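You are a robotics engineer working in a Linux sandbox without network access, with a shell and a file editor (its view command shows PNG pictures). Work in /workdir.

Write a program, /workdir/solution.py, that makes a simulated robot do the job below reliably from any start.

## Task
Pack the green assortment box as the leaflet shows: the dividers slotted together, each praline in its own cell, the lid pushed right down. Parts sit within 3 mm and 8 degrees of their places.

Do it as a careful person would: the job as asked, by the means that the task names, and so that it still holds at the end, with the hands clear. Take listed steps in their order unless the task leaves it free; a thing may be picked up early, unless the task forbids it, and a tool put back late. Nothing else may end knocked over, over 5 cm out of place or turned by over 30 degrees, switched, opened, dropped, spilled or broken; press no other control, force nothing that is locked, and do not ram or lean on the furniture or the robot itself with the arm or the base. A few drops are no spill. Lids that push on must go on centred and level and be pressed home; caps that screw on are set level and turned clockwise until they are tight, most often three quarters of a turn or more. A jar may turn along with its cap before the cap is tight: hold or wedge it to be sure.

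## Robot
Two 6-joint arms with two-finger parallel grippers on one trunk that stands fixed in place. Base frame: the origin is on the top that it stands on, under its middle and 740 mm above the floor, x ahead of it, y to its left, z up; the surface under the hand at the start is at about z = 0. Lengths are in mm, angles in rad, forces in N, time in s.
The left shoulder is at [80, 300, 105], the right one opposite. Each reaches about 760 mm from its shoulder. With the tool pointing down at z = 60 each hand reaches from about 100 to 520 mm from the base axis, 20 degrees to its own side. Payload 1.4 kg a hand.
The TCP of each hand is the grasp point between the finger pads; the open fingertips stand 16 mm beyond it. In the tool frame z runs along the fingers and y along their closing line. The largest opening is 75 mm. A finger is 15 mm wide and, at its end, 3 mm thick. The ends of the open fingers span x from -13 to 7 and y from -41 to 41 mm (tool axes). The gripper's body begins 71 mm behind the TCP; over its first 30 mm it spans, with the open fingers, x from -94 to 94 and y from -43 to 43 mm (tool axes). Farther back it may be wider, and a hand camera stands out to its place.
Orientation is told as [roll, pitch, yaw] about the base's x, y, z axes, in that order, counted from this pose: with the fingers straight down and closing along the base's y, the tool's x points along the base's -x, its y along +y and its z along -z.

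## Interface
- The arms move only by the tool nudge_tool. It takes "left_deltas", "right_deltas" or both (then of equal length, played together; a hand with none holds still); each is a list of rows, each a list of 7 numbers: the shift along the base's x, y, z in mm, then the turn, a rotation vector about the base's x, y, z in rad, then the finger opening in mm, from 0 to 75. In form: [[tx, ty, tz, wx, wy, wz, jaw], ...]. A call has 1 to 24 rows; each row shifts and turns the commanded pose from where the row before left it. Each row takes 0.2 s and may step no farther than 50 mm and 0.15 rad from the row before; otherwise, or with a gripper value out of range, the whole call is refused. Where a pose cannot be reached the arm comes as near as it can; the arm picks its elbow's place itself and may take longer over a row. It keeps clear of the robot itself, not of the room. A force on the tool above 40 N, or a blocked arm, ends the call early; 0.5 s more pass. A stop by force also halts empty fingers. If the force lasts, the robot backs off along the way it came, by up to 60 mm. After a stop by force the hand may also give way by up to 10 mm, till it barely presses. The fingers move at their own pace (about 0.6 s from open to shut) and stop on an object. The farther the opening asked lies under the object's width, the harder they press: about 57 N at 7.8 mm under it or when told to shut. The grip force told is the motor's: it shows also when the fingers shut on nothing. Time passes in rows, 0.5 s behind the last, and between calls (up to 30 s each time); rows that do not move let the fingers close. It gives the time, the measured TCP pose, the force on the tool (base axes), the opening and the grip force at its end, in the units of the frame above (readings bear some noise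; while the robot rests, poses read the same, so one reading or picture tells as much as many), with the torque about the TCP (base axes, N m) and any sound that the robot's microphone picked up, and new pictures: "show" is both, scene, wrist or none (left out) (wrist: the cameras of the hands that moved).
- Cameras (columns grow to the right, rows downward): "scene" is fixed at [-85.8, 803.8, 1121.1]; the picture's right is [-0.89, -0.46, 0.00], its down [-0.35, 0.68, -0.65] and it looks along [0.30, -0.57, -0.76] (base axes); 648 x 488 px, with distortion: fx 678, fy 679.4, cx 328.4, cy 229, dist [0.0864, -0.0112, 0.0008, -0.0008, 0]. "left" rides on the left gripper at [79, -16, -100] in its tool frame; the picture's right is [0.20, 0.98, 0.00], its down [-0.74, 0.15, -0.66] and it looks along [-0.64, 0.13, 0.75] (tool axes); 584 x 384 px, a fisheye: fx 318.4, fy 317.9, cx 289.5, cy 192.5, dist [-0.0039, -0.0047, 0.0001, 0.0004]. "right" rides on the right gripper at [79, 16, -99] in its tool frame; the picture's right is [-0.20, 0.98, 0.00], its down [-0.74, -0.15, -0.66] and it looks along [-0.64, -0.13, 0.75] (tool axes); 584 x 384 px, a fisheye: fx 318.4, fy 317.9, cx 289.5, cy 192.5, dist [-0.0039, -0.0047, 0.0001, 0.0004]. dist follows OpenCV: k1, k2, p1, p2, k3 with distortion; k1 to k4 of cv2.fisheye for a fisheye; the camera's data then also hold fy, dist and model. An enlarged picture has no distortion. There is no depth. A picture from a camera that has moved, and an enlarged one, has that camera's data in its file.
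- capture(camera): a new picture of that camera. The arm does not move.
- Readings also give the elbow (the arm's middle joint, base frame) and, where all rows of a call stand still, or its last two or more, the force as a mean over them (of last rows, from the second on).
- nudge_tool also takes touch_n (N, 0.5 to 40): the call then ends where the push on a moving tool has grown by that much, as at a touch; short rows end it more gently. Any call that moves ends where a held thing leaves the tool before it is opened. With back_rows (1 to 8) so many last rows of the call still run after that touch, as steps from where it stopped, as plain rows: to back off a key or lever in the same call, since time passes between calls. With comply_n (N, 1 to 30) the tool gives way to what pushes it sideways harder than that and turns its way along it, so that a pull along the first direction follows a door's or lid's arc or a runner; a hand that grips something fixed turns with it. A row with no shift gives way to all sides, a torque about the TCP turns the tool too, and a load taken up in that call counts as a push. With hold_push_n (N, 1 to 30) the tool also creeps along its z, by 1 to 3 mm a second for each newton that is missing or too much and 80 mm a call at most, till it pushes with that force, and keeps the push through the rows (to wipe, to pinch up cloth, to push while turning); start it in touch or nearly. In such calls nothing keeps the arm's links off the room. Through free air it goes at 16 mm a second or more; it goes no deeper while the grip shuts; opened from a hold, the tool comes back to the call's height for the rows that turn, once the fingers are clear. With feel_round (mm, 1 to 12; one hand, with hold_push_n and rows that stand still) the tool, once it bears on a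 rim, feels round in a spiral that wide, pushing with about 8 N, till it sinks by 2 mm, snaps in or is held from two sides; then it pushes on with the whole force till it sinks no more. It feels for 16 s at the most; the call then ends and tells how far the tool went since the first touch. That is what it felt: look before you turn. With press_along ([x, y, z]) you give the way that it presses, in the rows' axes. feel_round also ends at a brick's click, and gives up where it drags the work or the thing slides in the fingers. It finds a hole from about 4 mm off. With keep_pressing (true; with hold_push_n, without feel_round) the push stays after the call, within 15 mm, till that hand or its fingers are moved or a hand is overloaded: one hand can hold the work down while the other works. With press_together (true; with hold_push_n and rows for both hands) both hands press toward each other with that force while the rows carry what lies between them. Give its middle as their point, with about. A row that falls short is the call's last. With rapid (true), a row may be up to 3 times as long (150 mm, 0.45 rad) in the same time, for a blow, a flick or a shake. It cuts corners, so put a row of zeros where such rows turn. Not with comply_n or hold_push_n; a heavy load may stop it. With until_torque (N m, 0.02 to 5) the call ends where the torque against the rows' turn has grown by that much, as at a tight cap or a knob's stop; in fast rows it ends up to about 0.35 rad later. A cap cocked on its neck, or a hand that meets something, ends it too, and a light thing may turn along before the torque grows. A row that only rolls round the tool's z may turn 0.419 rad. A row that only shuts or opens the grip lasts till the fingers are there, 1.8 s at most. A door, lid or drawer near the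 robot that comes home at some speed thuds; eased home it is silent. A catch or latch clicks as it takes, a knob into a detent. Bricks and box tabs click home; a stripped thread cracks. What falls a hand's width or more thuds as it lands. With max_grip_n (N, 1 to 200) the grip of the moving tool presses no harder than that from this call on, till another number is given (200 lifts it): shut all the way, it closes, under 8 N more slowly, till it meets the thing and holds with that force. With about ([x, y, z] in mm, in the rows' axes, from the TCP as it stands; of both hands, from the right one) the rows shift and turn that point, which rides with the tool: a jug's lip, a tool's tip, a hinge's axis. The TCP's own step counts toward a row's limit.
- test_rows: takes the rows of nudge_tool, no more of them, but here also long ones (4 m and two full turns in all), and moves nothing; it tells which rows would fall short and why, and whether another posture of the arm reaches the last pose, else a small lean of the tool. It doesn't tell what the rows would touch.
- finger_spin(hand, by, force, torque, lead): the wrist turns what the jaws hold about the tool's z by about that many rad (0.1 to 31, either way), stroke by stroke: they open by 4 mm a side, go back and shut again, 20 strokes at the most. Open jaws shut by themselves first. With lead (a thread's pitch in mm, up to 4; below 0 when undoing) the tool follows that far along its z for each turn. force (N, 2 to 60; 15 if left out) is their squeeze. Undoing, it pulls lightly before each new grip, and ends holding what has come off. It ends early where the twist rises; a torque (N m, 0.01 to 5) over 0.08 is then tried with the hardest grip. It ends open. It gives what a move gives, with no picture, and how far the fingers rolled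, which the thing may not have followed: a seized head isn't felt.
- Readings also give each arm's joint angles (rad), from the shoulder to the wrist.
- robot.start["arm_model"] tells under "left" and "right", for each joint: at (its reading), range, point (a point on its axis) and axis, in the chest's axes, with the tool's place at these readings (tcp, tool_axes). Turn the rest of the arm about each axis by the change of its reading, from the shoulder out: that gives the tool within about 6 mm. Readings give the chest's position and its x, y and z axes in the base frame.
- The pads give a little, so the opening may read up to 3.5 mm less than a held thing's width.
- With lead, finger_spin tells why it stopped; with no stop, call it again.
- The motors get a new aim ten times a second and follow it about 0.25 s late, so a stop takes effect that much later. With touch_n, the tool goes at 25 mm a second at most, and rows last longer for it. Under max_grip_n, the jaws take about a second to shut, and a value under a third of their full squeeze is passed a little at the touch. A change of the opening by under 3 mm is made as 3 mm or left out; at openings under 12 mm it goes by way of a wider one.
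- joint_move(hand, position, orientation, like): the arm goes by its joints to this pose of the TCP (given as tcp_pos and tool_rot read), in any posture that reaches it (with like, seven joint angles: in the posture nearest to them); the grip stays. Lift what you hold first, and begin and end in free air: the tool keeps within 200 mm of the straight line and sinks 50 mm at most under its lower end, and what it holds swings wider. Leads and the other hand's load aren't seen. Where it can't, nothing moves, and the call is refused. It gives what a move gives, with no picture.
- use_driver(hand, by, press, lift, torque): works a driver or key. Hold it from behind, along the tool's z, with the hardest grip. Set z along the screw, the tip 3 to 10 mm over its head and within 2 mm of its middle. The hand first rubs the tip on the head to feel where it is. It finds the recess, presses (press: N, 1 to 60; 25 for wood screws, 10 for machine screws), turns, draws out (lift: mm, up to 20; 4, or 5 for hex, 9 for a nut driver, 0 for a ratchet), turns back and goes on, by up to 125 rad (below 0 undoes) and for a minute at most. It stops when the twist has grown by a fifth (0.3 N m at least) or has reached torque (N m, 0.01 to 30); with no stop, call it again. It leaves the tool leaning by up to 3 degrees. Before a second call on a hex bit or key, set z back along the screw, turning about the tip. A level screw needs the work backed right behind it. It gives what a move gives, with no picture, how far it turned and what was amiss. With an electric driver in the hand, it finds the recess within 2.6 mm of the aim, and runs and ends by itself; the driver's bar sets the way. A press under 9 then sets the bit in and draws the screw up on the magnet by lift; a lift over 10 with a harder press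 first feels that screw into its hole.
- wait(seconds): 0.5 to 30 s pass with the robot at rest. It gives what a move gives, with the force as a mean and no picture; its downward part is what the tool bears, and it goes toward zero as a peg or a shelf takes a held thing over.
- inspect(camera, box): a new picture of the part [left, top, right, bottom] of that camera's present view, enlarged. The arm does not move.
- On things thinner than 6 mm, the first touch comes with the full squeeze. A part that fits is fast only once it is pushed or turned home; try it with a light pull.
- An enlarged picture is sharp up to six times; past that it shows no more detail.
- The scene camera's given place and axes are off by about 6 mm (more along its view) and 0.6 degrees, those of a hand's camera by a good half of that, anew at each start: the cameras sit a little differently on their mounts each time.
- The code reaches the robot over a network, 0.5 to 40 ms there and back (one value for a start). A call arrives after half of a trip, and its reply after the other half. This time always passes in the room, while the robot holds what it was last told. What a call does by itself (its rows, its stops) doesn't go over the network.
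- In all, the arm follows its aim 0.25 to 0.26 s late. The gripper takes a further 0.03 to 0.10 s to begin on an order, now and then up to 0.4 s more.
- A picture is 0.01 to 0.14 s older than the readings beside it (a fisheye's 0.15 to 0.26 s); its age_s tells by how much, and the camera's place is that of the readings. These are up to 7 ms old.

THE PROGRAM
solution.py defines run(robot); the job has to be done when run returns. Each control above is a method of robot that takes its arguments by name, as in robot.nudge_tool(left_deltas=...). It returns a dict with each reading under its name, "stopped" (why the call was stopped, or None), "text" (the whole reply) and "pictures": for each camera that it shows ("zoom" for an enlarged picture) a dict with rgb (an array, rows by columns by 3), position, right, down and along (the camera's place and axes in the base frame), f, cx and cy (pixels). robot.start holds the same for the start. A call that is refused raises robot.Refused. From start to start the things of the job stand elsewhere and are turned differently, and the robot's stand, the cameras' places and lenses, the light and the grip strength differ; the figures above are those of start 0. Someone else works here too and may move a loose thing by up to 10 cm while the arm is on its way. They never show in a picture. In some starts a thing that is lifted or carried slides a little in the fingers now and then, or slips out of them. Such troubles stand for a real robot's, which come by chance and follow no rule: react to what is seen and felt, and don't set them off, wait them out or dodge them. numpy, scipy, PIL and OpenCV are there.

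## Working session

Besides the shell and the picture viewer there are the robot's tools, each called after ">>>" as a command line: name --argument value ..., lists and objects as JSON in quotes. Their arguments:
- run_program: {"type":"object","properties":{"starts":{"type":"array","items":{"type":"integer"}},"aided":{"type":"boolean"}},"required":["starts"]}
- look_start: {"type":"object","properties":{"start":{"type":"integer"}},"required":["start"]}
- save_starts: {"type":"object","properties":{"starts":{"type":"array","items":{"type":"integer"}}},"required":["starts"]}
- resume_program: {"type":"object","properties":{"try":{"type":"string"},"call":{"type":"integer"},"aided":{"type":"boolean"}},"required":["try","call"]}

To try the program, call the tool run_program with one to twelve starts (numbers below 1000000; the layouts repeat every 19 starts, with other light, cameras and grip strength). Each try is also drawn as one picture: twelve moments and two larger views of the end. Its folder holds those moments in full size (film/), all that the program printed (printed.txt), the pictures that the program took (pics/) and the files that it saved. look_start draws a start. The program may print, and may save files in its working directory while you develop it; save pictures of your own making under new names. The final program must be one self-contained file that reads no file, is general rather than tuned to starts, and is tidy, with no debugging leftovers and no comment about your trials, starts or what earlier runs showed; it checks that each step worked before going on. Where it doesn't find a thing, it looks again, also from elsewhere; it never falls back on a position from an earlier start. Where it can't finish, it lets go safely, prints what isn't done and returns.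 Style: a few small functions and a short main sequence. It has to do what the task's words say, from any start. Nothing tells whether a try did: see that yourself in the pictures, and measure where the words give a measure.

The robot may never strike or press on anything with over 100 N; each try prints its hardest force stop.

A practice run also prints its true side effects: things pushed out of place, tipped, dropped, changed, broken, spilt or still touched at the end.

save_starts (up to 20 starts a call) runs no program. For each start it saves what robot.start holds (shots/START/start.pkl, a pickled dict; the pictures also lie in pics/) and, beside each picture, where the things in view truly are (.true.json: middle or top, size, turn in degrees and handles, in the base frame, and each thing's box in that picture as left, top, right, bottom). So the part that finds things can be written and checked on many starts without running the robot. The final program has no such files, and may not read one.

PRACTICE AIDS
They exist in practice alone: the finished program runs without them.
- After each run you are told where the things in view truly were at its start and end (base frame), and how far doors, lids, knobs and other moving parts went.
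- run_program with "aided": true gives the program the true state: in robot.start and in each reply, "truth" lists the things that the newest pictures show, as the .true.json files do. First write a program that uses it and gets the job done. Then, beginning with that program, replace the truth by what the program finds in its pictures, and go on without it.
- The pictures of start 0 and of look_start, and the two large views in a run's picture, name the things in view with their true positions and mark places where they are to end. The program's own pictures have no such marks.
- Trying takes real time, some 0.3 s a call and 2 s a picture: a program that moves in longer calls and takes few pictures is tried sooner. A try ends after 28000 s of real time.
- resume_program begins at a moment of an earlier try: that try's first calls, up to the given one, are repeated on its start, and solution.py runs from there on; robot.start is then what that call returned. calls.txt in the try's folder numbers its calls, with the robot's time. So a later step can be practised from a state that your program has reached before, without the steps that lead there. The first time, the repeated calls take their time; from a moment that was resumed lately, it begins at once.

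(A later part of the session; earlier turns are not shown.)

```bash
cd /workdir && cat src/e_job.py
```

```text
# ---------------------------------------------------------------- finding things

RACK = Shape([np.vstack([ring(90, 40, -5), ring(90, 40, 3.5)])])
FARTHEST = 380      # the hand keeps this side of the leaflet while it searches


def is_whole(view, part, T):
    """Whether the top of the divider at T is in sight and has one colour from end to end."""
    top = apply(T, np.outer([-.92, -.8, -.6, -.2, .2, .6, .8, .92], [part.shape.corners[:, 0].max(), 0, 0]) + [0, 0, 17])
    tint = np.log(sample(view.soft, view.pixels(top)) + 0.03) @ part.shape.tint
    seen = in_sight(view, top)
    return seen.sum() > 6 and np.ptp(tint[seen]) < 0.22


def look_at(arm, part, guess, doubt=LOOSE, hunt=False):
    """The part's pose from an enlarged picture of the place where it should be, or None."""
    view = arm.look(apply(guess, part.shape.corners * (1 + 0.5 * hunt)))
    radius = np.ptp(part.shape.corners[:, 0]) / 2 + 40 + 40 * ("divider" in part.name)
    for guess in (likely_places(part, view, guess[:3, 3], radius) if hunt else []) + [guess]:
        screens = [(other.shape, guess @ other.place, 0.5) for other in part.contents]
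        screens += [(RACK, guess, 0)] * ("divider" in part.name)
        T = best_fit(part.shape, guess, [view.behind(screens)], doubt, part.enough, 40 * (part.name in ("box", "lid")))
        if T is None or not part.has_colour(view, T):
            continue
        if hunt and "divider" in part.name and not is_whole(view, part, T):
            note("not whole")
            continue
        if part.symmetric and any(other[:3, 0] @ T[:3, 0] < 0 for other in part.seen.values()):
            T = T @ HALF_TURN
        part.seen[arm.side] = T
        return T
    return None


def hover(arm, spot, height, short):
    """Stands the hand so far short of the spot, which its camera then sees between the fingers."""
    spot = np.r_[min(spot[0], FARTHEST), spot[1]]
    arm.jaw = 75
    arm.fly(flat(*spot, height, arm.bearing(spot)) @ flat(-min(short, arm.reach(spot) - 150)) @ DOWN)


def find(arm, part, hint, avoid=None):
    """Looks down on the arm's side of the table, nearest the hint first, till it has the part's pose."""
    def allowed(T):
        return (100 < T[0, 3] < FARTHEST + 110 and tilt_of(T) < 0.35 and abs(T[2, 3] - part.base) < 32
                and (avoid is None or norm(T[:2, 3] - avoid[:2, 3]) > 60))

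    spots = [np.array([x, y + arm.pivots[0, 1]]) for x in (190, 270, 350) for y in (-300, -150, 0, 150, 300)]
    spots = [spot for spot in spots if 120 < arm.reach(spot) < 440 and abs(spot[1]) < 500]
    for spot in [hint] + sorted(spots, key=lambda spot: norm(spot - hint)):
        hover(arm, spot, 150, 70)
        for guess in likely_places(part, arm.look(), [*spot, part.base], 200):
            if allowed(guess):
                hover(arm, guess[:2, 3], 120, 25)
                T = look_at(arm, part, guess, hunt=True)
                if T is not None and allowed(T):
                    return T
    raise Trouble(f"the {part.name} is nowhere to be seen")


# ---------------------------------------------------------------- picking up

def grip_on(arm, part, T):
    """The tool's pose in the part's frame, at the grip that suits the arm best."""
    return min((flat(x, y, part.tips + TIP, yaw) @ DOWN for x, y, yaw in part.grips),
               key=lambda grip: arm.reach((T @ grip)[:2, 3]) + 300 * abs(arm.wrist(T @ grip)))


def take(arm, part, T, see=look_at):
    """Comes down on the part, looking again on the way, and grips it."""
    def again(*how):
        found = see(arm, part, T, *how)
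        if found is None or found[:3, 0] @ T[:3, 0] < 0.9:
            raise Setback(f"the {part.name} no longer lies as it did")
        return found

    grip, depth = grip_on(arm, part, T), part.shape.corners[:, 2].max() - part.tips
    arm.jaw = part.width + 40
    arm.fly(above(T @ grip, depth + 36))
    T = again(LEVEL if "divider" in part.name else LOOSE, "praline" in part.name)
    arm.jaw = part.width + (8 if part.tips == part.clear else 11)
    arm.settle(above(T @ grip, depth + 16), 2)
    arm.settle(above(T @ grip, min(depth, 10) + 5), 1.2)
    T = again(CLOSE)
    for height, within in ((min(depth, 10) + 2, 1.2), (4, 1.5), (0, 0.8)):
        arm.settle(above(T @ grip, height), within)
    miss = (inv(arm.tool) @ T @ grip)[:3, 3]
    if norm(miss) > 4:
        raise Setback(f"the fingers don't get round the {part.name}")
    arm.held, arm.source = flat(y=-miss[1]) @ inv(arm.tool) @ T, arm.tool
    for opening in part.width - np.array([2.4, 5.5, 8.6]) if "praline" in part.name else [0]:
        arm.fingers(opening, part.squeeze)
        if arm.holds(part, 2.2):
            break
    else:
        raise Setback(f"the fingers shut beside the {part.name}")
    arm.load = part
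    note("gripped", arm, part, grip)


def lift(arm, height):
    arm.travel(above(arm.tool, 8), pace=4)
    arm.travel(above(arm.tool, height - 8), pace=15)


def let_go(arm):
    """Opens the fingers, but not so far that they are wedged between walls, and lifts them clear."""
    arm.load = None
    arm.fingers(min(arm.gap + 10, 75))
    if arm.gap < arm.jaw - 1.8:
        note("WEDGED", arm.gap, arm.jaw)
        arm.fingers(arm.gap - 3.2)
    lift(arm, 30)


def put_back(arm):
    """Sets the load down where it was taken."""
    arm.fly(above(arm.source, 30))
    arm.travel(above(arm.source, 2), pace=4)
    let_go(arm)


def park(arm):
    arm.fly(flat(270, arm.pivots[0, 1] * 0.9, 135) @ DOWN)


# ---------------------------------------------------------------- the box

def draw_near(arm, box):
    """Pinches a wall of the box, beside an empty cell, and draws it to where both arms reach it."""
    take(arm, box, box.seen[arm.side])
    centre = (arm.tool @ arm.held)[:2, 3]
    goal = flat(*(np.clip(centre, [205, -45], [205, 45]) - centre)) @ arm.tool
    arm.travel(above(arm.tool, 4), above(goal, 4), pace=12)
    arm.settle(goal, 1.5)
    box.seen[arm.side] = arm.tool @ arm.held
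    let_go(arm)


def locate_box(hands, box):
    """Finds the box with a free hand, and draws it nearer if one of the arms can't work at it."""
    free = [arm for arm in hands if arm.load is None]
    box.grips = [(x, y, yaw) for x in (0, -PITCH, PITCH) for y in (38.6, -38.6) for yaw in (0, np.pi)
                 if all(norm(part.place[:2, 3] - (x, y)) > 25 for part in box.contents) and (x == 0 or box.contents)]
    for arm in hands:
        park(arm)
    for tries_left in (2, 1, 0):
        B = find(free[0], box, box.seen.get(free[0].side, flat(260))[:2, 3])
        box.seen = {arm.side: B for arm in hands}
        park(free[0])
        if max(arm.reach(B[:2, 3]) for arm in hands) < 392 or not (box.grips and tries_left):
            return
        arm = min(free, key=lambda arm: arm.reach(B[:2, 3]))
        draw_near(arm, box)
        box.seen[free[0].side] = box.seen[arm.side]
        park(arm)


def watch(arm, box, turn):
    """Stands the hand beside the box so that its camera sees it from the side."""
    centre, way = box.seen[arm.side][:2, 3], -np.sign(arm.pivots[0, 1])
    arm.jaw = 75
    arm.fly(flat(*centre, 0, (2 - 0.15 * (turn % 3)) * way) @ flat(-220, 50 * way, 115 + 12 * (turn % 3))
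            @ pose(turn=(0, -0.5, 0)) @ flat(yaw=-way * np.pi / 2) @ DOWN)
    if look_at(arm, box, box.seen[arm.side], np.multiply(1.5, LOOSE)) is None:
        raise Setback("the watching hand does not see the box")


def gauge(hands, box, part, T, doubt):
    """Pose of the part in the box's frame, near T, from both hands' cameras; None if they don't show it.

    Each camera is placed by the larger of the two things, then the smaller is fitted to both pictures."""
    arm, poses = hands[0], {box: np.eye(4), **{other: other.place for other in box.contents}, part: T}
    large, small = (part, box) if part.name == "lid" else (box, part)
    fingers = inv(box.seen[arm.side]) @ arm.tool

    def all_but(thing):
        return [(other.shape, at, 0.7) for other, at in poses.items() if other is not thing]

    views = {}
    for hand in hands:
        B = box.seen[hand.side]
        view = hand.look(apply(B, np.vstack([box.shape.corners, apply(T, part.shape.corners)]))).relative_to(B)
        view.screens += [(finger_shape(arm.gap), fingers, 2)] * (hand is not arm)
        found = best_fit(large.shape, poses[large], [view.behind(all_but(large))], LOOSE, large.enough, 16)
        if found is None:
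            note("inbox", arm, part, None)
            return None
        shift = poses[large] @ inv(found)
        views[hand] = view.relative_to(inv(shift))
        if hand is arm:
            fingers = shift @ fingers
        if small is box or hand is arm and arm.load:
            poses[small] = shift @ (T if small is part else np.eye(4))
    found = best_fit(small.shape, poses[small], [view.behind(all_but(small)) for view in views.values()],
                     doubt if small is part else LOOSE, 0.3 if arm.load is small else 0.42)
    if found is None:
        note("inbox", arm, part, None)
        return None
    poses[small] = found
    for hand, view in views.items():
        box.seen[hand.side] = hand.lens.pose @ inv(view.pose) @ poses[box]
    T = inv(poses[box]) @ poses[part]
    if arm.load:
        arm.held = inv(arm.tool) @ box.seen[arm.side] @ T
    note("inbox", arm, part, T)
    return T


def misfit(part, T, goal):
    """How far the part's underside is beside the goal and above it, at the worst corner."""
    corners = part.shape.corners[part.shape.corners[:, 2] < 1]
    off = apply(T, corners) - apply(goal, corners)
    return norm(off[:, :2], axis=1).max(), off[:, 2].max()


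def carried(arm, box):
    """The pose of the hand's load in the box's frame."""
    return inv(box.seen[arm.side]) @ arm.tool @ arm.held


def tool_for(arm, box, height):
    """The tool's pose that holds its load so high over its place."""
    return box.seen[arm.side] @ above(arm.load.place, height) @ inv(arm.held)


def carry_over(arm, box):
    """Brings the load over its place, whichever way round suits the wrist."""
    part = arm.load
    lift(arm, 40)
    if abs(arm.wrist(tool_for(arm, box, 0))) > np.pi / 2:
        if part.symmetric:
            part.place = part.place @ HALF_TURN
        elif not any("praline" in other.name for other in box.contents if other is not part):
            box.seen = {side: B @ HALF_TURN for side, B in box.seen.items()}
    arm.fly(tool_for(arm, box, 42))


def lower_in(hands, box, stage):
    """Lines the load up over its place and lowers it in stages, starting anew where it catches."""
    arm, part = hands[0], hands[0].load

    def level():
        return max(part.stages[stage][0], part.clear - inv(arm.held)[2] @ [0, 0, TIP, 1])

    for _ in range(20):
        T = gauge(hands, box, part, carried(arm, box), SAGGING if part.clear and stage else PINCHED)
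        if T is None:
            raise Setback(f"the cameras don't show the {part.name} over the box")
        now, (side, up) = T[2, 3] - FLOOR, misfit(part, T, above(part.place, level()))
        note("stage", stage, side, up)
        if up > (4 if part.clear else 2.2) or side > part.astray:
            stage = 0
        elif side < part.stages[stage][1] and not (part.clear and stage and now < level() - 1.2):
            if stage == len(part.stages) - 1:
                return
            stage += 1
        within = np.clip(0.7 * part.stages[stage][1], 0.55, 0.8 if stage < 2 else 1.2)
        if stage == 0 and not 18 < now < 26:
            arm.settle(tool_for(arm, box, 25 if now > 26 else 21), 1.5)
        elif stage > 0:
            for height in np.linspace(now, level(), 2 + int(abs(now - level()) / (6 if part.clear else 2.6)))[1:-1]:
                arm.settle(tool_for(arm, box, height), 1.5 if part.clear else within, 4)
        arm.settle(tool_for(arm, box, level()), within, 4 if stage else 8)
    raise Setback(f"the {part.name} does not go in")


def put_in(hands, box, force):
    """Takes the load to its place, seats it and lets go."""
    arm, part = hands[0], hands[0].load
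    side, up = misfit(part, carried(arm, box), part.place)
    inside = side < part.astray and up < 14
    if not inside:
        carry_over(arm, box)
    lower_in(hands, box, len(part.stages) - 1 if inside else 0)
    if part.name == "lid":
        for height in np.arange(carried(arm, box)[2, 3] - FLOOR - 3, 1, -3):
            arm.settle(tool_for(arm, box, height), 1.2, 3)
        arm.press(force)
    elif "divider" in part.name:
        arm.travel(tool_for(arm, box, -3), pace=3)
    let_go(arm)


def look_in(hands, box, part):
    """The pose in which the part lies at its place in the box, or None."""
    arm = hands[0]
    for aside in (0, 12):
        T = box.seen[arm.side] @ part.place
        arm.jaw = 75
        arm.fly(above(T @ grip_on(arm, part, T), 45 + aside) @ flat(-aside, aside))
        T = gauge(hands, box, part, part.place, part.resting)
        if T is not None:
            return T
    return None


def sits(part, T, within):
    """Whether the part is down in its place, within so many mm and the like turn."""
    off = six_of(inv(part.place) @ T)
    return norm(off[:2]) < within and np.degrees(norm(off[3:])) < within * 8 / 3 and off[2] < within * 0.6
```

```bash
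cd /workdir && cat src/f_main.py dev/rec.py dev/m_grip.py
```

```text
# ---------------------------------------------------------------- the job

def fetch(hands, box, part, T, hint):
    """Takes hold of the part: where it lies askew in the box, or else where the search finds it."""
    arm = hands[0]

    def see(arm, part, T, *_):
        T = gauge(hands, box, part, inv(box.seen[arm.side]) @ T, part.resting)
        return T if T is None else box.seen[arm.side] @ T

    B = box.seen[arm.side]
    where = find(arm, part, hint, B if "divider" in part.name else None) if T is None else B @ T
    if norm(where[:2, 3] - B[:2, 3]) < 75:
        part.tips = max(part.tips, part.clear)
    take(arm, part, where, look_at if T is None else see)


def pack(hands, box, part, ready):
    """Fetches the part and puts it in, till the pictures show it in its place."""
    arm, puts = hands[0], 2 * (part in box.contents)
    hint = np.array([280, 0.85 * arm.pivots[0, 1]])
    for attempt in range(10):
        try:
            if not ready:
                locate_box(hands, box)
                watch(hands[1], box, attempt)
                ready = True
            if arm.load is None:
                T = look_in(hands, box, part) if part in box.contents else None
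                if T is not None and sits(part, T, min(1.8 + 0.35 * puts, 3)):
                    return
                box.contents = [other for other in box.contents if other is not part]
                fetch(hands, box, part, T, hint)
            put_in(hands, box, 28 + 2 * min(puts, 1))
            box.contents.append(part)
            puts += 1
        except Setback as setback:
            note("RETRY", setback, arm.tool[:3, 3])
            for hand in hands:
                with suppress(Setback):
                    lift(hand, 30) if hand.load else let_go(hand)
            if ready and arm.load is None:
                hint = arm.tool[:2, 3]
            if ready and norm(arm.tool[:2, 3] - box.seen[arm.side][:2, 3]) < 75:
                ready = False
                if arm.load is None and part not in box.contents:
                    box.contents.append(part)
    raise Trouble(f"the {part.name} does not get into its place")


def steps(left, right):
    """The leaflet's order, with the hand that packs and the hand that watches. The pralines get a second look."""
    dividers = [make_divider(True, flat(z=FLOOR))] + [make_divider(False, flat(x, 0, FLOOR, np.pi / 2))
                                                      for x in (-PITCH / 2, PITCH / 2)]
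    pralines = [make_praline(kind, flat(column * PITCH, row * PITCH / 2, FLOOR)) for kind, column, row in (
        ("raspberry", 1, 1), ("white", 0, 1), ("dark", -1, 1), ("pistachio", -1, -1), ("orange", 0, -1), ("violet", 1, -1))]
    return ([((left, right), part) for part in dividers] + [((right, left), part) for part in pralines + pralines[:-1]]
            + [((left, right), make_lid())])


def run(robot):
    left, right, box = Arm(robot, "left"), Arm(robot, "right"), make_box()
    todo, last_hands = steps(left, right), None
    try:
        left.calibrate()
        right.calibrate()
        while todo:
            hands, part = todo[0]
            note("STEP", part.name)
            pack(hands, box, part, ready=hands == last_hands)
            todo, last_hands = todo[1:], hands
        print("Done: the box is packed and closed.")
    except (Trouble, robot.Refused) as trouble:
        missing = dict.fromkeys(part.name for _, part in todo if part is todo[0][1] or part not in box.contents)
        print(f"Stopped, since {trouble}. Not done: {', '.join(missing)}.")
    for arm in (left, right):
        with suppress(Setback, robot.Refused):
            if arm.load:
                put_back(arm)
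            park(arm)
import pickle, time, traceback, sys, io
np.set_printoptions(precision=2,suppress=True,linewidth=170)
DBG={'n':0,'ims':[],'r':None}
def d6(x): return np.r_[x[:3],np.degrees(x[3:])].round(1)
def note(kind,*a):
    r=DBG['r']; tag=f'[{len(r.log)-1}]'
    if kind=='look': a[1].idx=DBG['n']; a[1].side=a[0].side; DBG['n']+=1
    elif kind=='parts': DBG.setdefault('parts',{})[round((a[0]+a[1])/2,6)]=a
    elif kind=='fit':
        shape,guess,T,views,q,att=a
        print(tag,'fit',len(shape.points),[getattr(v,'idx',-1) for v in views],'q %.2f'%q,'(%.2f %.2f)'%DBG.get('parts',{}).get(round(q,6),(0,0)),'tries',att+1,'d',d6(six_of(inv(guess)@T)),'at',T[:3,3].round())
        for v in views:
            k,_,o=contour(shape,T,v); DBG['ims'].append((getattr(v,'idx',-1),q,v.pixels(apply(T,shape.points[k])).astype(np.float32),o))
        DBG.setdefault('fits',[]).append((len(shape.points),guess,T,q,[(getattr(v,'idx',-1),v.pose,[(len(s.points),t,m) for s,t,m in v.screens]) for v in views]))
    elif kind=='stopped': print(tag,'STOPPED',a[0].reply['stopped'],[l[:150] for l in a[0].reply['text'].split('\n') if 'reach' in l],a[0].tool[:3,3],'gap',a[0].gap)
    elif kind=='gripped': A=a[0]; print(tag,'gripped',a[1].name,'gap',A.gap,'F',A.reply[A.side+'_grasp_force'],'held err',d6(six_of(a[2]@A.held)))
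    elif kind=='inbox':
        A,P,T=a; print(tag,'in box' if A.load else 'FINAL '+P.name,None if T is None else d6(six_of(inv(P.place@(HALF_TURN if (inv(P.place)@T)[0,0]<0 else np.eye(4)))@T)),'held',d6(six_of(A.held@DOWN@(HALF_TURN if (A.held@DOWN)[0,0]<0 else np.eye(4)))),'F',A.reply[A.side+'_contact_force'],'gap',A.gap)
    elif kind=='colour': print(tag,'colour',a[0],[(k,float(v)) for k,v in sorted(a[1].items(),key=lambda x:x[1])[:2]])
    elif kind=='final': print(tag,'FINAL',a[0].name,None if a[1] is None else d6(six_of(inv(a[2])@a[1])))
    else: print(tag,kind,*[round(x,2) if isinstance(x,float) else x for x in a])
class Rec:
    def __init__(s,robot):
        s.r=robot; s.log=[('start',{},robot.start)]; s.start=robot.start; s.Refused=robot.Refused; DBG['r']=s
    def __getattr__(s,n):
        f=getattr(s.r,n)
        def g(**k):
            o=f(**k); s.log.append((n,k,o))
            for l in o['text'].split('\n'):
                if any(w in l for w in ('sound','heard','thud','click','slid','left the','reach')): print(f'[{len(s.log)-1}] TEXT',l[:200])
            return o
        return g
    def save(s): pickle.dump(s.log,open('log.pkl','wb')); pickle.dump((DBG['ims'],DBG.get('fits')),open('fits.pkl','wb'))
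_run=run
def run(robot):
    r=Rec(robot); out=sys.stdout; buf=sys.stdout=io.StringIO()
    try: _run(r)
    except Exception: print(traceback.format_exc()[-700:])
    r.save(); sys.stdout=out; open('full.txt','w').write(buf.getvalue()); print('\n'.join(l[:140] for l in buf.getvalue().split('\n') if any(w in l for w in ('RETRY','Trouble','Error','one:','WEDGED')))[-600:])


def run(robot):
    arm = Arm(robot, "right"); arm.calibrate()
    def go(jaws, **k):
        return robot.nudge_tool(right_deltas=[[0, 0, 0, 0, 0, 0, float(j)] for j in jaws], **k)
    M = [('plain4.2', 200, 11, 4.2, 2), ('plain5', 200, 11, 5, 6), ('cap4', 4, 11, None, 1), ('cap2', 2, 11, None, 1), ('cap4near', 4, 3.5, None, 1)]
    k0 = int(abs(robot.start['right_tcp_pos'][2]) * 10) % 5
    for k, kind in enumerate(("raspberry", "white", "dark", "orange", "violet")):
        part = make_praline(kind, np.eye(4)); w = part.width
        name, cap, start, under, rows = M[(k + k0) % 5]
        T = find(arm, part, np.array([280, -255.]))
        real = arm.fingers
        class Stop(Exception): pass
        def stop(*a): raise Stop
        arm.fingers = stop
        try: take(arm, part, T)
        except Stop: pass
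        except Setback: arm.fingers = real; lift(arm, 30); continue
        arm.fingers = real
        out = []; base = None
        for i in range(50):
            go([w + start] * 2, max_grip_n=cap)
            j = 0 if under is None else w - under
            o = go([j] * rows); o2 = go([j] * 4)
            g, f = o2['right_finger_gap'], o2['right_grasp_force']
            out.append('%.1f/%.0f%s%s' % (g, f, 'S' * bool(o['stopped'] or o2['stopped']), '(%.0f)' % o['right_grasp_force'] * (o['right_grasp_force'] > f + 3)))
            if g < w - 4.1 and g + f / 6 < w - 3: break
        print('one:', name, kind, len(out), out[0], out[-1]); print(name, kind, ' '.join(out))
        go([w + 11] * 3, max_grip_n=200); arm.jaw = w + 11; arm.reset_aim(); lift(arm, 30)
```

```bash
cd /workdir && for d in runs/028_start*; do echo == $d; grep -E "^(plain|cap)" $d/full.txt | cut -c1-700; done
```

```text
== runs/028_start10
plain5 raspberry 20.6/16 20.9/11 20.9/11 20.9/11 20.6/14 20.9/12 20.6/14 20.9/11 20.6/14 20.9/12 20.9/11 20.6/15 20.9/12 20.9/11 20.6/14 20.9/12 20.6/14 20.9/12 20.9/11 20.6/14 20.9/11 20.9/11 20.6/14 20.9/11 20.9/10 20.6/15 20.9/12 20.9/11 20.6/14 20.9/12 20.6/14 20.9/11 20.9/11 20.6/14 20.9/12 20.9/10 20.6/14 20.9/11 20.6/15 20.9/11 20.6/14 20.9/11 20.6/15 20.9/11 20.9/11 20.6/14 20.9/11 20.9/11 20.6/14 20.9/11
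cap4 white 25.7/4 25.4/5 25.2/4 25.0/7 24.7/7 25.4/4 25.4/5 25.2/5 25.0/7 25.7/3 24.5/6 25.2/4 24.5/6 25.2/4 24.5/7 25.0/3 24.5/7 24.2/7 24.0/8 24.5/6 24.2/8 24.0/7 24.0/8 24.0/8 24.0/8 24.0/8 24.0/8 24.0/8 24.5/6 24.2/7 24.0/8 24.0/8 24.0/8 24.2/5 24.0/7 24.0/8 24.0/8 24.0/6 24.0/8 23.8/8 24.0/6 24.0/5 24.0/7 24.0/6 24.0/5 24.0/6 24.0/7 24.0/7 24.0/6 24.0/6
cap2 dark 22.6/4 22.6/5 23.0/2 23.3/0 22.8/3 22.6/4 22.6/4 23.0/2 22.8/3 23.0/2 22.8/4 22.6/5 22.6/5 22.8/2 22.8/4 22.6/5 22.6/5 22.8/3 22.8/4 22.6/5 22.6/5 21.1/7(18) 20.9/6 20.6/6 20.6/7 20.4/6 20.6/6 20.4/6 20.4/6 20.6/5 20.6/5 20.4/5 20.4/5 20.4/6 20.4/6 20.4/5 21.1/2 20.9/4 20.4/5 20.4/6 20.4/5 20.4/5 21.1/3 20.4/6 21.1/2 20.4/5 21.1/3 20.4/6 20.4/6 20.4/5
cap4near orange 24.5/4 24.0/6 24.0/6 23.3/6(20) 23.3/5 23.3/5 23.5/5 23.5/5 23.5/5 23.5/5 23.5/4 23.5/5 23.5/4 23.5/5 23.5/5 23.5/5 23.5/5 23.5/5 24.0/3 23.8/3 23.5/5 23.5/5 23.5/4 24.0/3 23.8/4 23.3/6(12) 23.3/5 23.3/5 23.3/5 23.5/5 23.5/5 23.5/5 23.5/5 23.5/5 23.5/5 23.5/6 23.5/5 23.5/5 23.5/5 23.5/5 23.5/6 23.5/5 23.5/5 23.5/5 24.0/3 23.8/4 23.3/6 24.0/3 23.8/4 23.5/5
plain4.2 violet 20.6/11 20.6/10 20.6/10 20.6/10 20.6/10 20.6/10 20.6/11 20.6/10 20.6/11 20.6/11 20.6/10 20.6/10 20.6/11 20.6/11 20.6/10 20.6/10 20.6/10 20.6/10 20.6/10 20.6/10 20.6/10 20.6/10 20.6/10 20.6/11 20.6/11 20.6/11 20.6/10 20.6/11 20.6/10 20.6/10 20.6/11 20.6/10 20.6/10 20.6/10 20.6/11 20.6/10 20.6/11 20.6/10 20.6/10 20.6/11 20.6/10 20.6/10 20.6/10 20.6/10 20.6/10 20.6/10 20.6/11 20.6/11 20.6/11 20.6/10
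== runs/028_start12
plain5 raspberry 18.4/0S
cap4 white 25.9/3 25.6/4 25.4/5 25.4/5 25.9/3 25.6/4 25.4/5 25.4/5 25.9/3 24.7/8 25.6/4 25.4/4 25.9/3 25.6/4 25.4/5 25.4/5 25.9/3 25.6/4 24.5/7 24.1/7 24.1/8 24.5/5 24.1/7 23.9/8 23.9/8 23.8/7(12) 24.1/5 23.8/7 23.6/7 23.6/7(11) 23.2/8 23.6/7 23.2/8 24.3/3 23.6/6 23.6/6 23.8/6 23.8/5 23.8/5 23.8/6 23.4/7 23.2/8 23.6/6 23.2/8 23.6/6 23.8/5 23.8/6 23.4/7 23.2/8 23.9/4
cap2 dark 22.7/4 23.0/2 22.7/4 22.7/5 22.5/5 23.0/2 22.7/4 22.5/5 22.5/5 23.0/3 22.7/4 23.0/2 22.7/3 22.7/4 22.5/4 23.0/2 22.7/4 22.5/5 23.0/2 22.7/4 22.7/4 23.0/2 22.7/4 22.7/4 22.5/5 22.0/5 21.4/5 22.0/2 21.4/6 21.4/5 21.4/5 21.4/6 21.4/5 21.2/6 21.2/6 21.2/5 21.2/5 21.2/5 21.2/6 21.1/6 21.1/5 21.1/6 20.9/6 20.9/6 20.9/5 21.1/5 21.1/5 20.9/5 20.9/6 20.9/6
cap4near orange 24.1/6 23.8/8 24.1/6 22.9/5(20) 23.6/3 23.2/4 23.0/4 23.0/5 23.6/3 22.7/8 22.5/9 23.2/4 23.0/5 23.0/5 23.0/5 23.0/5 23.0/6 23.0/5 23.0/6 23.0/5 23.0/6 23.6/3 23.2/4 23.0/4 23.0/5 23.0/5 23.0/6 23.0/5 23.0/6 23.0/5 23.0/6 23.6/3 23.2/4 23.2/5 23.8/2 22.7/8 23.2/4 22.9/6 22.7/7 23.4/4 23.2/5 23.8/2 23.4/4 22.5/5(8) 23.0/3 22.9/4 22.3/6 22.9/3 21.8/6(12)
plain4.2 violet 20.2/12 20.2/11 18.4/0S
== runs/028_start14
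plain5 raspberry 20.5/12 20.7/11 20.7/10 20.7/10 20.7/10 20.7/10 20.7/10 20.7/10 20.7/11 20.7/11 20.7/10 20.7/10 20.7/10 20.7/10 20.7/11 20.7/11 20.7/11 20.7/10 20.7/11 20.7/10 20.7/11 20.7/11 20.7/11 20.7/11 20.7/11 20.7/11 20.7/10 20.7/10 20.7/10 20.7/11 20.7/10 20.7/10 20.7/10 20.7/11 20.7/10 20.7/10 20.7/10 20.7/10 20.7/10 20.7/10 20.7/10 20.7/11 20.7/10 20.7/10 20.7/11 20.7/10 20.7/10 20.7/10 20.7/10 20.7/10
cap4 white 25.3/4 25.3/4 24.8/7 25.5/4 25.3/4 25.3/4 25.8/3 25.5/4 25.3/4 26.0/3 25.5/4 25.3/4 26.0/3 24.8/7 25.5/4 25.3/5 24.8/6 25.5/3 24.6/7 24.6/7 25.5/4 25.3/4 24.8/7 25.5/4 23.9/6(12) 23.9/5 23.7/6 23.9/6 23.7/7 23.7/8 23.7/6 23.7/8 23.5/8 23.5/8 23.7/6 23.9/5 23.9/5 23.7/7 23.7/8 23.7/6 23.9/6 24.2/5 24.2/5 23.9/5 23.7/7 23.7/8 23.5/7 23.5/8 23.5/8 23.5/7
cap2 dark 23.0/3 22.5/4 22.5/5 23.0/2 22.5/3 22.5/4 23.0/2 22.5/4 22.5/5 23.0/2 22.5/4 22.5/4 23.0/3 23.2/2 22.8/3 23.0/2 22.8/3 22.5/4 23.0/2 22.5/4 23.0/2 22.8/3 22.5/4 23.0/3 22.5/3 23.0/2 22.8/3 22.5/4 23.0/2 22.5/4 23.0/1 20.9/5(12) 20.9/5 20.5/4 20.9/2 20.0/5 20.0/5 20.0/5 20.0/6 20.7/3 20.0/5 20.0/5 20.0/5 20.0/5 20.5/2 20.0/4 20.0/4 20.0/5 20.0/5 20.0/5
cap4near orange 23.9/5 20.9/5(16)
plain4.2 violet 20.7/10 20.7/10 20.7/11 20.7/11 20.7/10 20.7/10 20.7/10 20.7/11 20.7/10 20.7/10 20.7/11 20.7/11 20.7/10 20.7/11 20.7/10 20.7/10 20.7/10 20.7/11 20.7/10 20.7/10 20.7/11 20.7/10 20.7/10 20.7/10 20.7/10 20.7/10 20.7/10 20.7/11 20.7/11 20.7/11 20.7/10 20.7/10 20.7/10 20.7/11 20.7/11 20.7/10 20.7/11 20.7/10 20.7/10 20.7/10 20.7/10 20.7/10 20.7/11 20.7/10 20.7/10 20.7/10 20.7/10 20.7/10 20.7/10 20.7/10
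```

```bash
cd /workdir && cat src/a_geom.py src/b_cam.py src/c_fit.py
```

```text
import copy
from contextlib import suppress
from dataclasses import dataclass, field

import cv2
import numpy as np
from numpy.linalg import inv, norm
from scipy.spatial import ConvexHull
from scipy.spatial.transform import Rotation


# ---------------------------------------------------------------- poses

def pose(position=(0, 0, 0), turn=(0, 0, 0)):
    """4 x 4 pose from a position and a rotation vector."""
    T = np.eye(4)
    T[:3, :3] = Rotation.from_rotvec(turn).as_matrix()
    T[:3, 3] = position
    return T


def flat(x=0, y=0, z=0, yaw=0):
    return pose((x, y, z), (0, 0, yaw))


def above(T, height):
    return flat(z=height) @ T


def twist(six):
    return pose(six[:3], six[3:])


def six_of(T):
    return np.r_[T[:3, 3], Rotation.from_matrix(T[:3, :3]).as_rotvec()]


def between(A, B):
    """Shift and turn, in base axes, that take pose A to pose B."""
    return np.r_[B[:3, 3] - A[:3, 3], Rotation.from_matrix(B[:3, :3] @ A[:3, :3].T).as_rotvec()]


def moved(T, six):
    out = pose(turn=six[3:]) @ T
    out[:3, 3] = T[:3, 3] + six[:3]
    return out


def apply(T, points):
    return np.asarray(points, float) @ T[:3, :3].T + T[:3, 3]


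def unit(v):
    return v / (norm(v, axis=-1, keepdims=True) + 1e-12)


def yaw_of(T):
    return np.arctan2(T[1, 0], T[0, 0])


def tilt_of(T):
    return np.arccos(np.clip(abs(T[2, 2]), 0, 1))


DOWN = pose(turn=(0, np.pi, 0))
HALF_TURN = flat(yaw=np.pi)
REACH_MM = np.array([1, 1, 1, 30, 30, 40])
RANDOM = np.random.default_rng(0)


# ---------------------------------------------------------------- cameras

class View:
    """A picture with the place and the lens of its camera."""

    def __init__(self, picture):
        self.rgb = picture["rgb"]
        axes = np.array([picture["right"], picture["down"], picture["along"]]).T
        self.pose = pose(picture["position"], Rotation.from_matrix(axes).as_rotvec())
        self.focal = np.array([picture["f"], picture.get("fy", picture["f"])])
        self.centre = np.array([picture["cx"], picture["cy"]])
        self.model, self.dist = picture.get("model"), picture.get("dist")
        self.size = np.array(self.rgb.shape[1::-1])
        self.soft = cv2.GaussianBlur(self.rgb.astype(np.float32) / 255, (0, 0), 0.7)
        self.screens = []

    @property
    def eye(self):
        return self.pose[:3, 3]

    def relative_to(self, T):
        view = copy.copy(self)
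        view.pose, view.screens = inv(T) @ self.pose, [(shape, inv(T) @ at, margin) for shape, at, margin in self.screens]
        return view

    def behind(self, screens):
        """The same view, with more that blocks it: shapes with their poses and margins."""
        view = copy.copy(self)
        view.screens = self.screens + screens
        return view

    def project(self, X):
        k = self.dist
        if self.model == "fisheye":
            r = np.hypot(X[..., :1], X[..., 1:2]) + 1e-9
            angle = np.arctan2(r, X[..., 2:])
            xy = X[..., :2] / r * angle * np.polyval([*k[::-1], 1], angle ** 2)
        else:
            xy = X[..., :2] / np.maximum(X[..., 2:], 1)
            if k is not None:
                xy = xy * np.polyval([k[1], k[0], 1], (xy ** 2).sum(-1, keepdims=True))
        return xy * self.focal + self.centre

    def pixels(self, points):
        return self.project((np.asarray(points, float) - self.eye) @ self.pose[:3, :3])


def sample(image, pixels):
    grid = pixels.reshape(-1, pixels.shape[-2], 2).astype(np.float32)
    out = cv2.remap(image, grid[..., 0], grid[..., 1], cv2.INTER_LINEAR, borderMode=cv2.BORDER_REPLICATE)
    return out.reshape(pixels.shape[:-1] + image.shape[2:])


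# ---------------------------------------------------------------- fitting shapes to pictures

class Shape:
    """Convex solids and samples along their edges; smooth edges show only on the outline."""

    def __init__(self, solids, edges=(), smooth=(), density=2.0, tint=None):
        self.tint = tint
        self.corners = np.vstack(solids)
        self.planes = [np.unique(ConvexHull(solid).equations.round(5), axis=0) for solid in solids]
        lines = np.array([*edges, *smooth], float).reshape(-1, 2, 3)
        lengths = norm(lines[:, 1] - lines[:, 0], axis=1)
        counts = np.maximum(1, density * lengths ** 0.5).astype(int)
        line = np.repeat(np.arange(len(lines)), counts)
        share = np.concatenate([(np.arange(n) + 0.5) / n for n in counts] + [[]])[:, None]
        first, last = lines[line].transpose(1, 0, 2)
        self.points, self.tangents = first + share * (last - first), unit(last - first)
        self.spans, self.sharp = np.minimum(lengths / counts, 4)[line], line < len(edges)

    def hides(self, eye, points, margin=-0.03):
        hidden = np.zeros(len(points), bool)
        for planes in self.planes:
            near = planes[:, :3] @ eye + planes[:, 3] - margin
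            far = points @ planes[:, :3].T + planes[:, 3] - margin
            share = near / (near - far + 1e-12)
            enter = np.where(near > 0, np.where(far < 0, share, 2), 0).max(1)
            leave = np.where((near <= 0) & (far > 0), share, 1).min(1)
            hidden |= enter < leave
        return hidden


def in_sight(view, points):
    pixels = view.pixels(points)
    free = (pixels > 3).all(1) & (pixels < view.size - 4).all(1)
    for shape, T, margin in view.screens:
        free &= ~shape.hides(apply(inv(T), view.eye), apply(inv(T), points), margin)
    return free


def contour(shape, T, view):
    """The edge samples in sight, a direction across each (outward on the outline), and which are outline."""
    eye = apply(inv(T), view.eye)
    seen = np.flatnonzero(in_sight(view, apply(T, shape.points)) & ~shape.hides(eye, shape.points))
    points = shape.points[seen]
    across = unit(np.cross(shape.tangents[seen], points - eye))
    ahead, behind = (shape.hides(eye, eye + 3 * (points + d * across - eye)) for d in (0.15, -0.15))
    shows = shape.sharp[seen] | (ahead != behind)
    return seen[shows], np.where(ahead[:, None], -across, across)[shows], (ahead != behind)[shows]


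def edge_clues(shape, T, view, reach):
    """For each edge sample: how it moves with the pose, and offsets (mm) and weights of picture edges near it."""
    seen, across, outline = contour(shape, T, view)
    if len(seen) < 3:
        return np.zeros((0, 6)), np.zeros((0, 4)), np.zeros((0, 4)), np.zeros((0, 1), bool)
    points = shape.points[seen]
    pixels = view.pixels(apply(T, points))
    shifts = np.stack([view.pixels(apply(T, points + 0.1 * d)) - pixels for d in np.eye(3)], -1) / 0.1
    runs = np.einsum("nij,nj->ni", shifts, shape.tangents[seen]) * shape.spans[seen, None]
    normals = unit(runs)[:, ::-1] * [1, -1]
    gradient = np.einsum("ni,nij->nj", normals, shifts)
    scale = (gradient * across).sum(1, keepdims=True)
    normals, gradient, scale = normals * np.sign(scale), gradient / scale, abs(scale)
    half = int(2 * reach * scale.max()) + 5
    steps = np.arange(-half, half + 1)
    profile = np.mean([sample(view.soft, (pixels + share * runs)[:, None] + normals[:, None] * steps[:, None])
                       for share in np.linspace(-0.4, 0.4, 5)], axis=0)
    slope = norm(np.gradient(profile, axis=1), axis=2)
    before, here, after = slope[:, :-2], slope[:, 1:-1], slope[:, 2:]
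    offsets = (steps[1:-1] + 0.5 * (before - after) / np.minimum(before - 2 * here + after, -1e-9)) / scale
    weights = (here >= before) * (here > after) * here ** 2 / (here ** 2 + (2 * np.percentile(slope, 30) + 0.008) ** 2)
    if shape.tint is not None:
        tint = np.pad(np.log(profile + 0.03) @ shape.tint, ((0, 0), (2, 2)), "edge")
        inside, outside = tint[:, :-6], tint[:, 6:]
        level = np.minimum(inside, outside) - np.percentile(tint.max(1), 70)
        weights = weights * np.clip(np.where(outline[:, None], inside - outside - 0.1, level + 0.5) / 0.25, 0.1, 1)
    best = np.argsort(-weights * np.exp(-0.5 * (offsets / (1.5 * reach)) ** 2), axis=1)[:, :4]
    offsets, weights = (np.take_along_axis(a, best, 1) for a in (offsets, weights))
    return np.hstack([gradient, np.cross(points, gradient)]), np.clip(offsets, -99, 99), weights, outline[:, None]


def fit(shape, guess, T, views, doubt):
    """Pose near the guess at which the shape's edges lie on the pictures' edges, and the share that does."""
    stiff = np.diag(np.power(doubt, -2.0))
    for reach in (5, 2, 1, 0.6):
        J, offsets, weights, outline = map(np.vstack, zip(*(edge_clues(shape, T, view, reach) for view in views)))
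        if len(J) < 8:
            return T, 0.0
        prior = -six_of(inv(guess) @ T)
        spread = inv(J.T @ J / len(J) / reach ** 2 * 8 + stiff)
        x = RANDOM.multivariate_normal(np.zeros(6), spread, 48 if reach > 1.5 else 8)
        x[0] = 0
        for width in np.geomspace(0.35, 0.12, 8) * reach + 0.05:
            like = weights * np.exp(-0.5 * ((offsets - (x @ J.T)[..., None]) / width) ** 2)
            share = like / (like.sum(2, keepdims=True) + 0.3) * 0.2 / width ** 2
            x = np.linalg.solve((J.T * share.sum(2)[:, None]) @ J + stiff,
                                ((share * offsets).sum(2) @ J + stiff @ prior)[..., None])[..., 0]
        score = 0.2 * np.log(like.sum(2) + 0.3).sum(1) - 0.5 * ((x - prior) ** 2 @ np.diag(stiff))
        T = T @ twist(x[score.argmax()])
    match = (weights * (abs(offsets - (J @ x[score.argmax()])[:, None]) < 0.3)).max(1)
    note("parts", match.mean(), match[outline[:, 0]].sum() / (outline.sum() + 1))
    return T, (match.mean() + match[outline[:, 0]].sum() / (outline.sum() + 1)) / 2


def sighted(shape, T, view, radius):
    """The pose, shifted across the line of sight to where the picture best shows the shape's outline."""
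    seen, across, outline = contour(shape, T, view)
    if not radius or outline.sum() < 8:
        return T
    points, across = apply(T, shape.points[seen[outline]]), across[outline] @ T[:3, :3].T
    span = np.arange(-radius, radius, 1.5)
    plane = np.linalg.svd([T[:3, 3] - view.eye])[2][1:]
    shifts = np.stack(np.meshgrid(span, span), -1).reshape(-1, 2) @ plane
    inner, outer = (sample(view.soft, view.pixels(points + d * across + shifts[:, None])) for d in (-1.2, 1.2))
    contrast = norm(inner - outer, axis=2)
    return pose(shifts[(contrast / (contrast + 0.2)).mean(1).argmax()]) @ T


def best_fit(shape, guess, views, doubt, enough, radius=0):
    """Fits from scattered starts till two agree, the longer the poorer they are. None if there is no good pose."""
    def merit(result):
        off = six_of(inv(guess) @ result[0])
        return result[1] - norm(off[:3]) / 300 - 0.008 * norm(off[3:] / doubt[3:]) ** 2

    guesses, found = (guess, sighted(shape, guess, views[0], radius)), []
    for attempt in range(18):
        scatter = RANDOM.uniform(-1, 1, 6) * doubt * min(attempt / 3, 1) * [1, 1, 1, .4, .4, .6]
        found.append(fit(shape, guesses[attempt % 2], guesses[attempt % 2] @ twist(scatter), views, doubt))
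        T, quality = max(found, key=merit)
        agreeing = sum(norm(six_of(inv(T) @ other) * REACH_MM) < 1 for other, _ in found)
        if quality > 0.74 - 0.012 * attempt and agreeing > 1:
            break
    note("fit", shape, guess, T, views, quality, attempt)
    return T if quality > enough else None


def looks(image, part):
    """Colour and edge strength of a picture, in terms that change little with the light."""
    tint = part.shape.tint
    log = np.log(image + 0.05).astype(np.float32)
    colour = log @ np.float32(np.eye(3) - 0.27 if tint is None else tint[:, None])
    slope = sum((cv2.Sobel(log, -1, dx, 1 - dx) ** 2).sum(2) for dx in (0, 1))
    edges = cv2.GaussianBlur(slope / (slope + 2), (0, 0), 0.8)
    return np.dstack([colour, edges * part.edge_weight])


def likely_places(part, view, around, radius):
    """Poses at which the picture, laid flat at the height of the part's top, looks most like the part's sketch."""
    step, middle = part.grain, flat(*around[:2], around[2] + part.top)
    span = np.arange(-radius, radius, step)
    grid = apply(middle, np.stack(np.meshgrid(span, span, [0]), -1)[:, :, 0])
    sharpness = step * view.focal[0] / norm(view.eye - middle[:3, 3])
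    plan = sample(cv2.GaussianBlur(view.soft, (0, 0), 0.4 * sharpness), view.pixels(grid))
    plan, sketch = looks(plan, part), looks(part.sketch() / 255, part)
    free = in_sight(view, grid[::4, ::4].reshape(-1, 3)).reshape(grid[::4, ::4].shape[:2])
    free = cv2.resize(np.uint8(free), plan.shape[:2]) > 0
    if not free.any():
        return []
    plan[~free] = np.median(plan[free], axis=0)
    plan += RANDOM.normal(0, 0.03, plan.shape).astype(np.float32)
    found, apart = [], max(20, 0.4 * step * len(sketch))
    for yaw in np.radians(np.arange(0, 180 if part.symmetric and not part.contents else 360, part.yaw_step)):
        turn = cv2.getRotationMatrix2D((radius / step, radius / step), np.degrees(yaw), 1)
        turned = cv2.warpAffine(plan, turn, plan.shape[:2], borderMode=cv2.BORDER_REPLICATE)
        score = cv2.matchTemplate(turned, sketch, cv2.TM_CCOEFF_NORMED)
        for _ in range(3):
            _, best, _, at = cv2.minMaxLoc(score)
            cv2.circle(score, at, int(apart / step), -1, -1)
            shift = (at + np.array(sketch.shape[1::-1]) / 2 - 0.5) * step - radius
            found.append((best, middle @ flat(0, 0, -part.top, yaw) @ flat(*shift)))
    places = []
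    for score, T in sorted(found, key=lambda item: -item[0]):
        if score > 0.25 and all(norm(T[:3, 3] - other[:3, 3]) > apart for _, other in places):
            places.append((score, T))
    return [T for _, T in places if part.has_colour(view, T)][:3]
```

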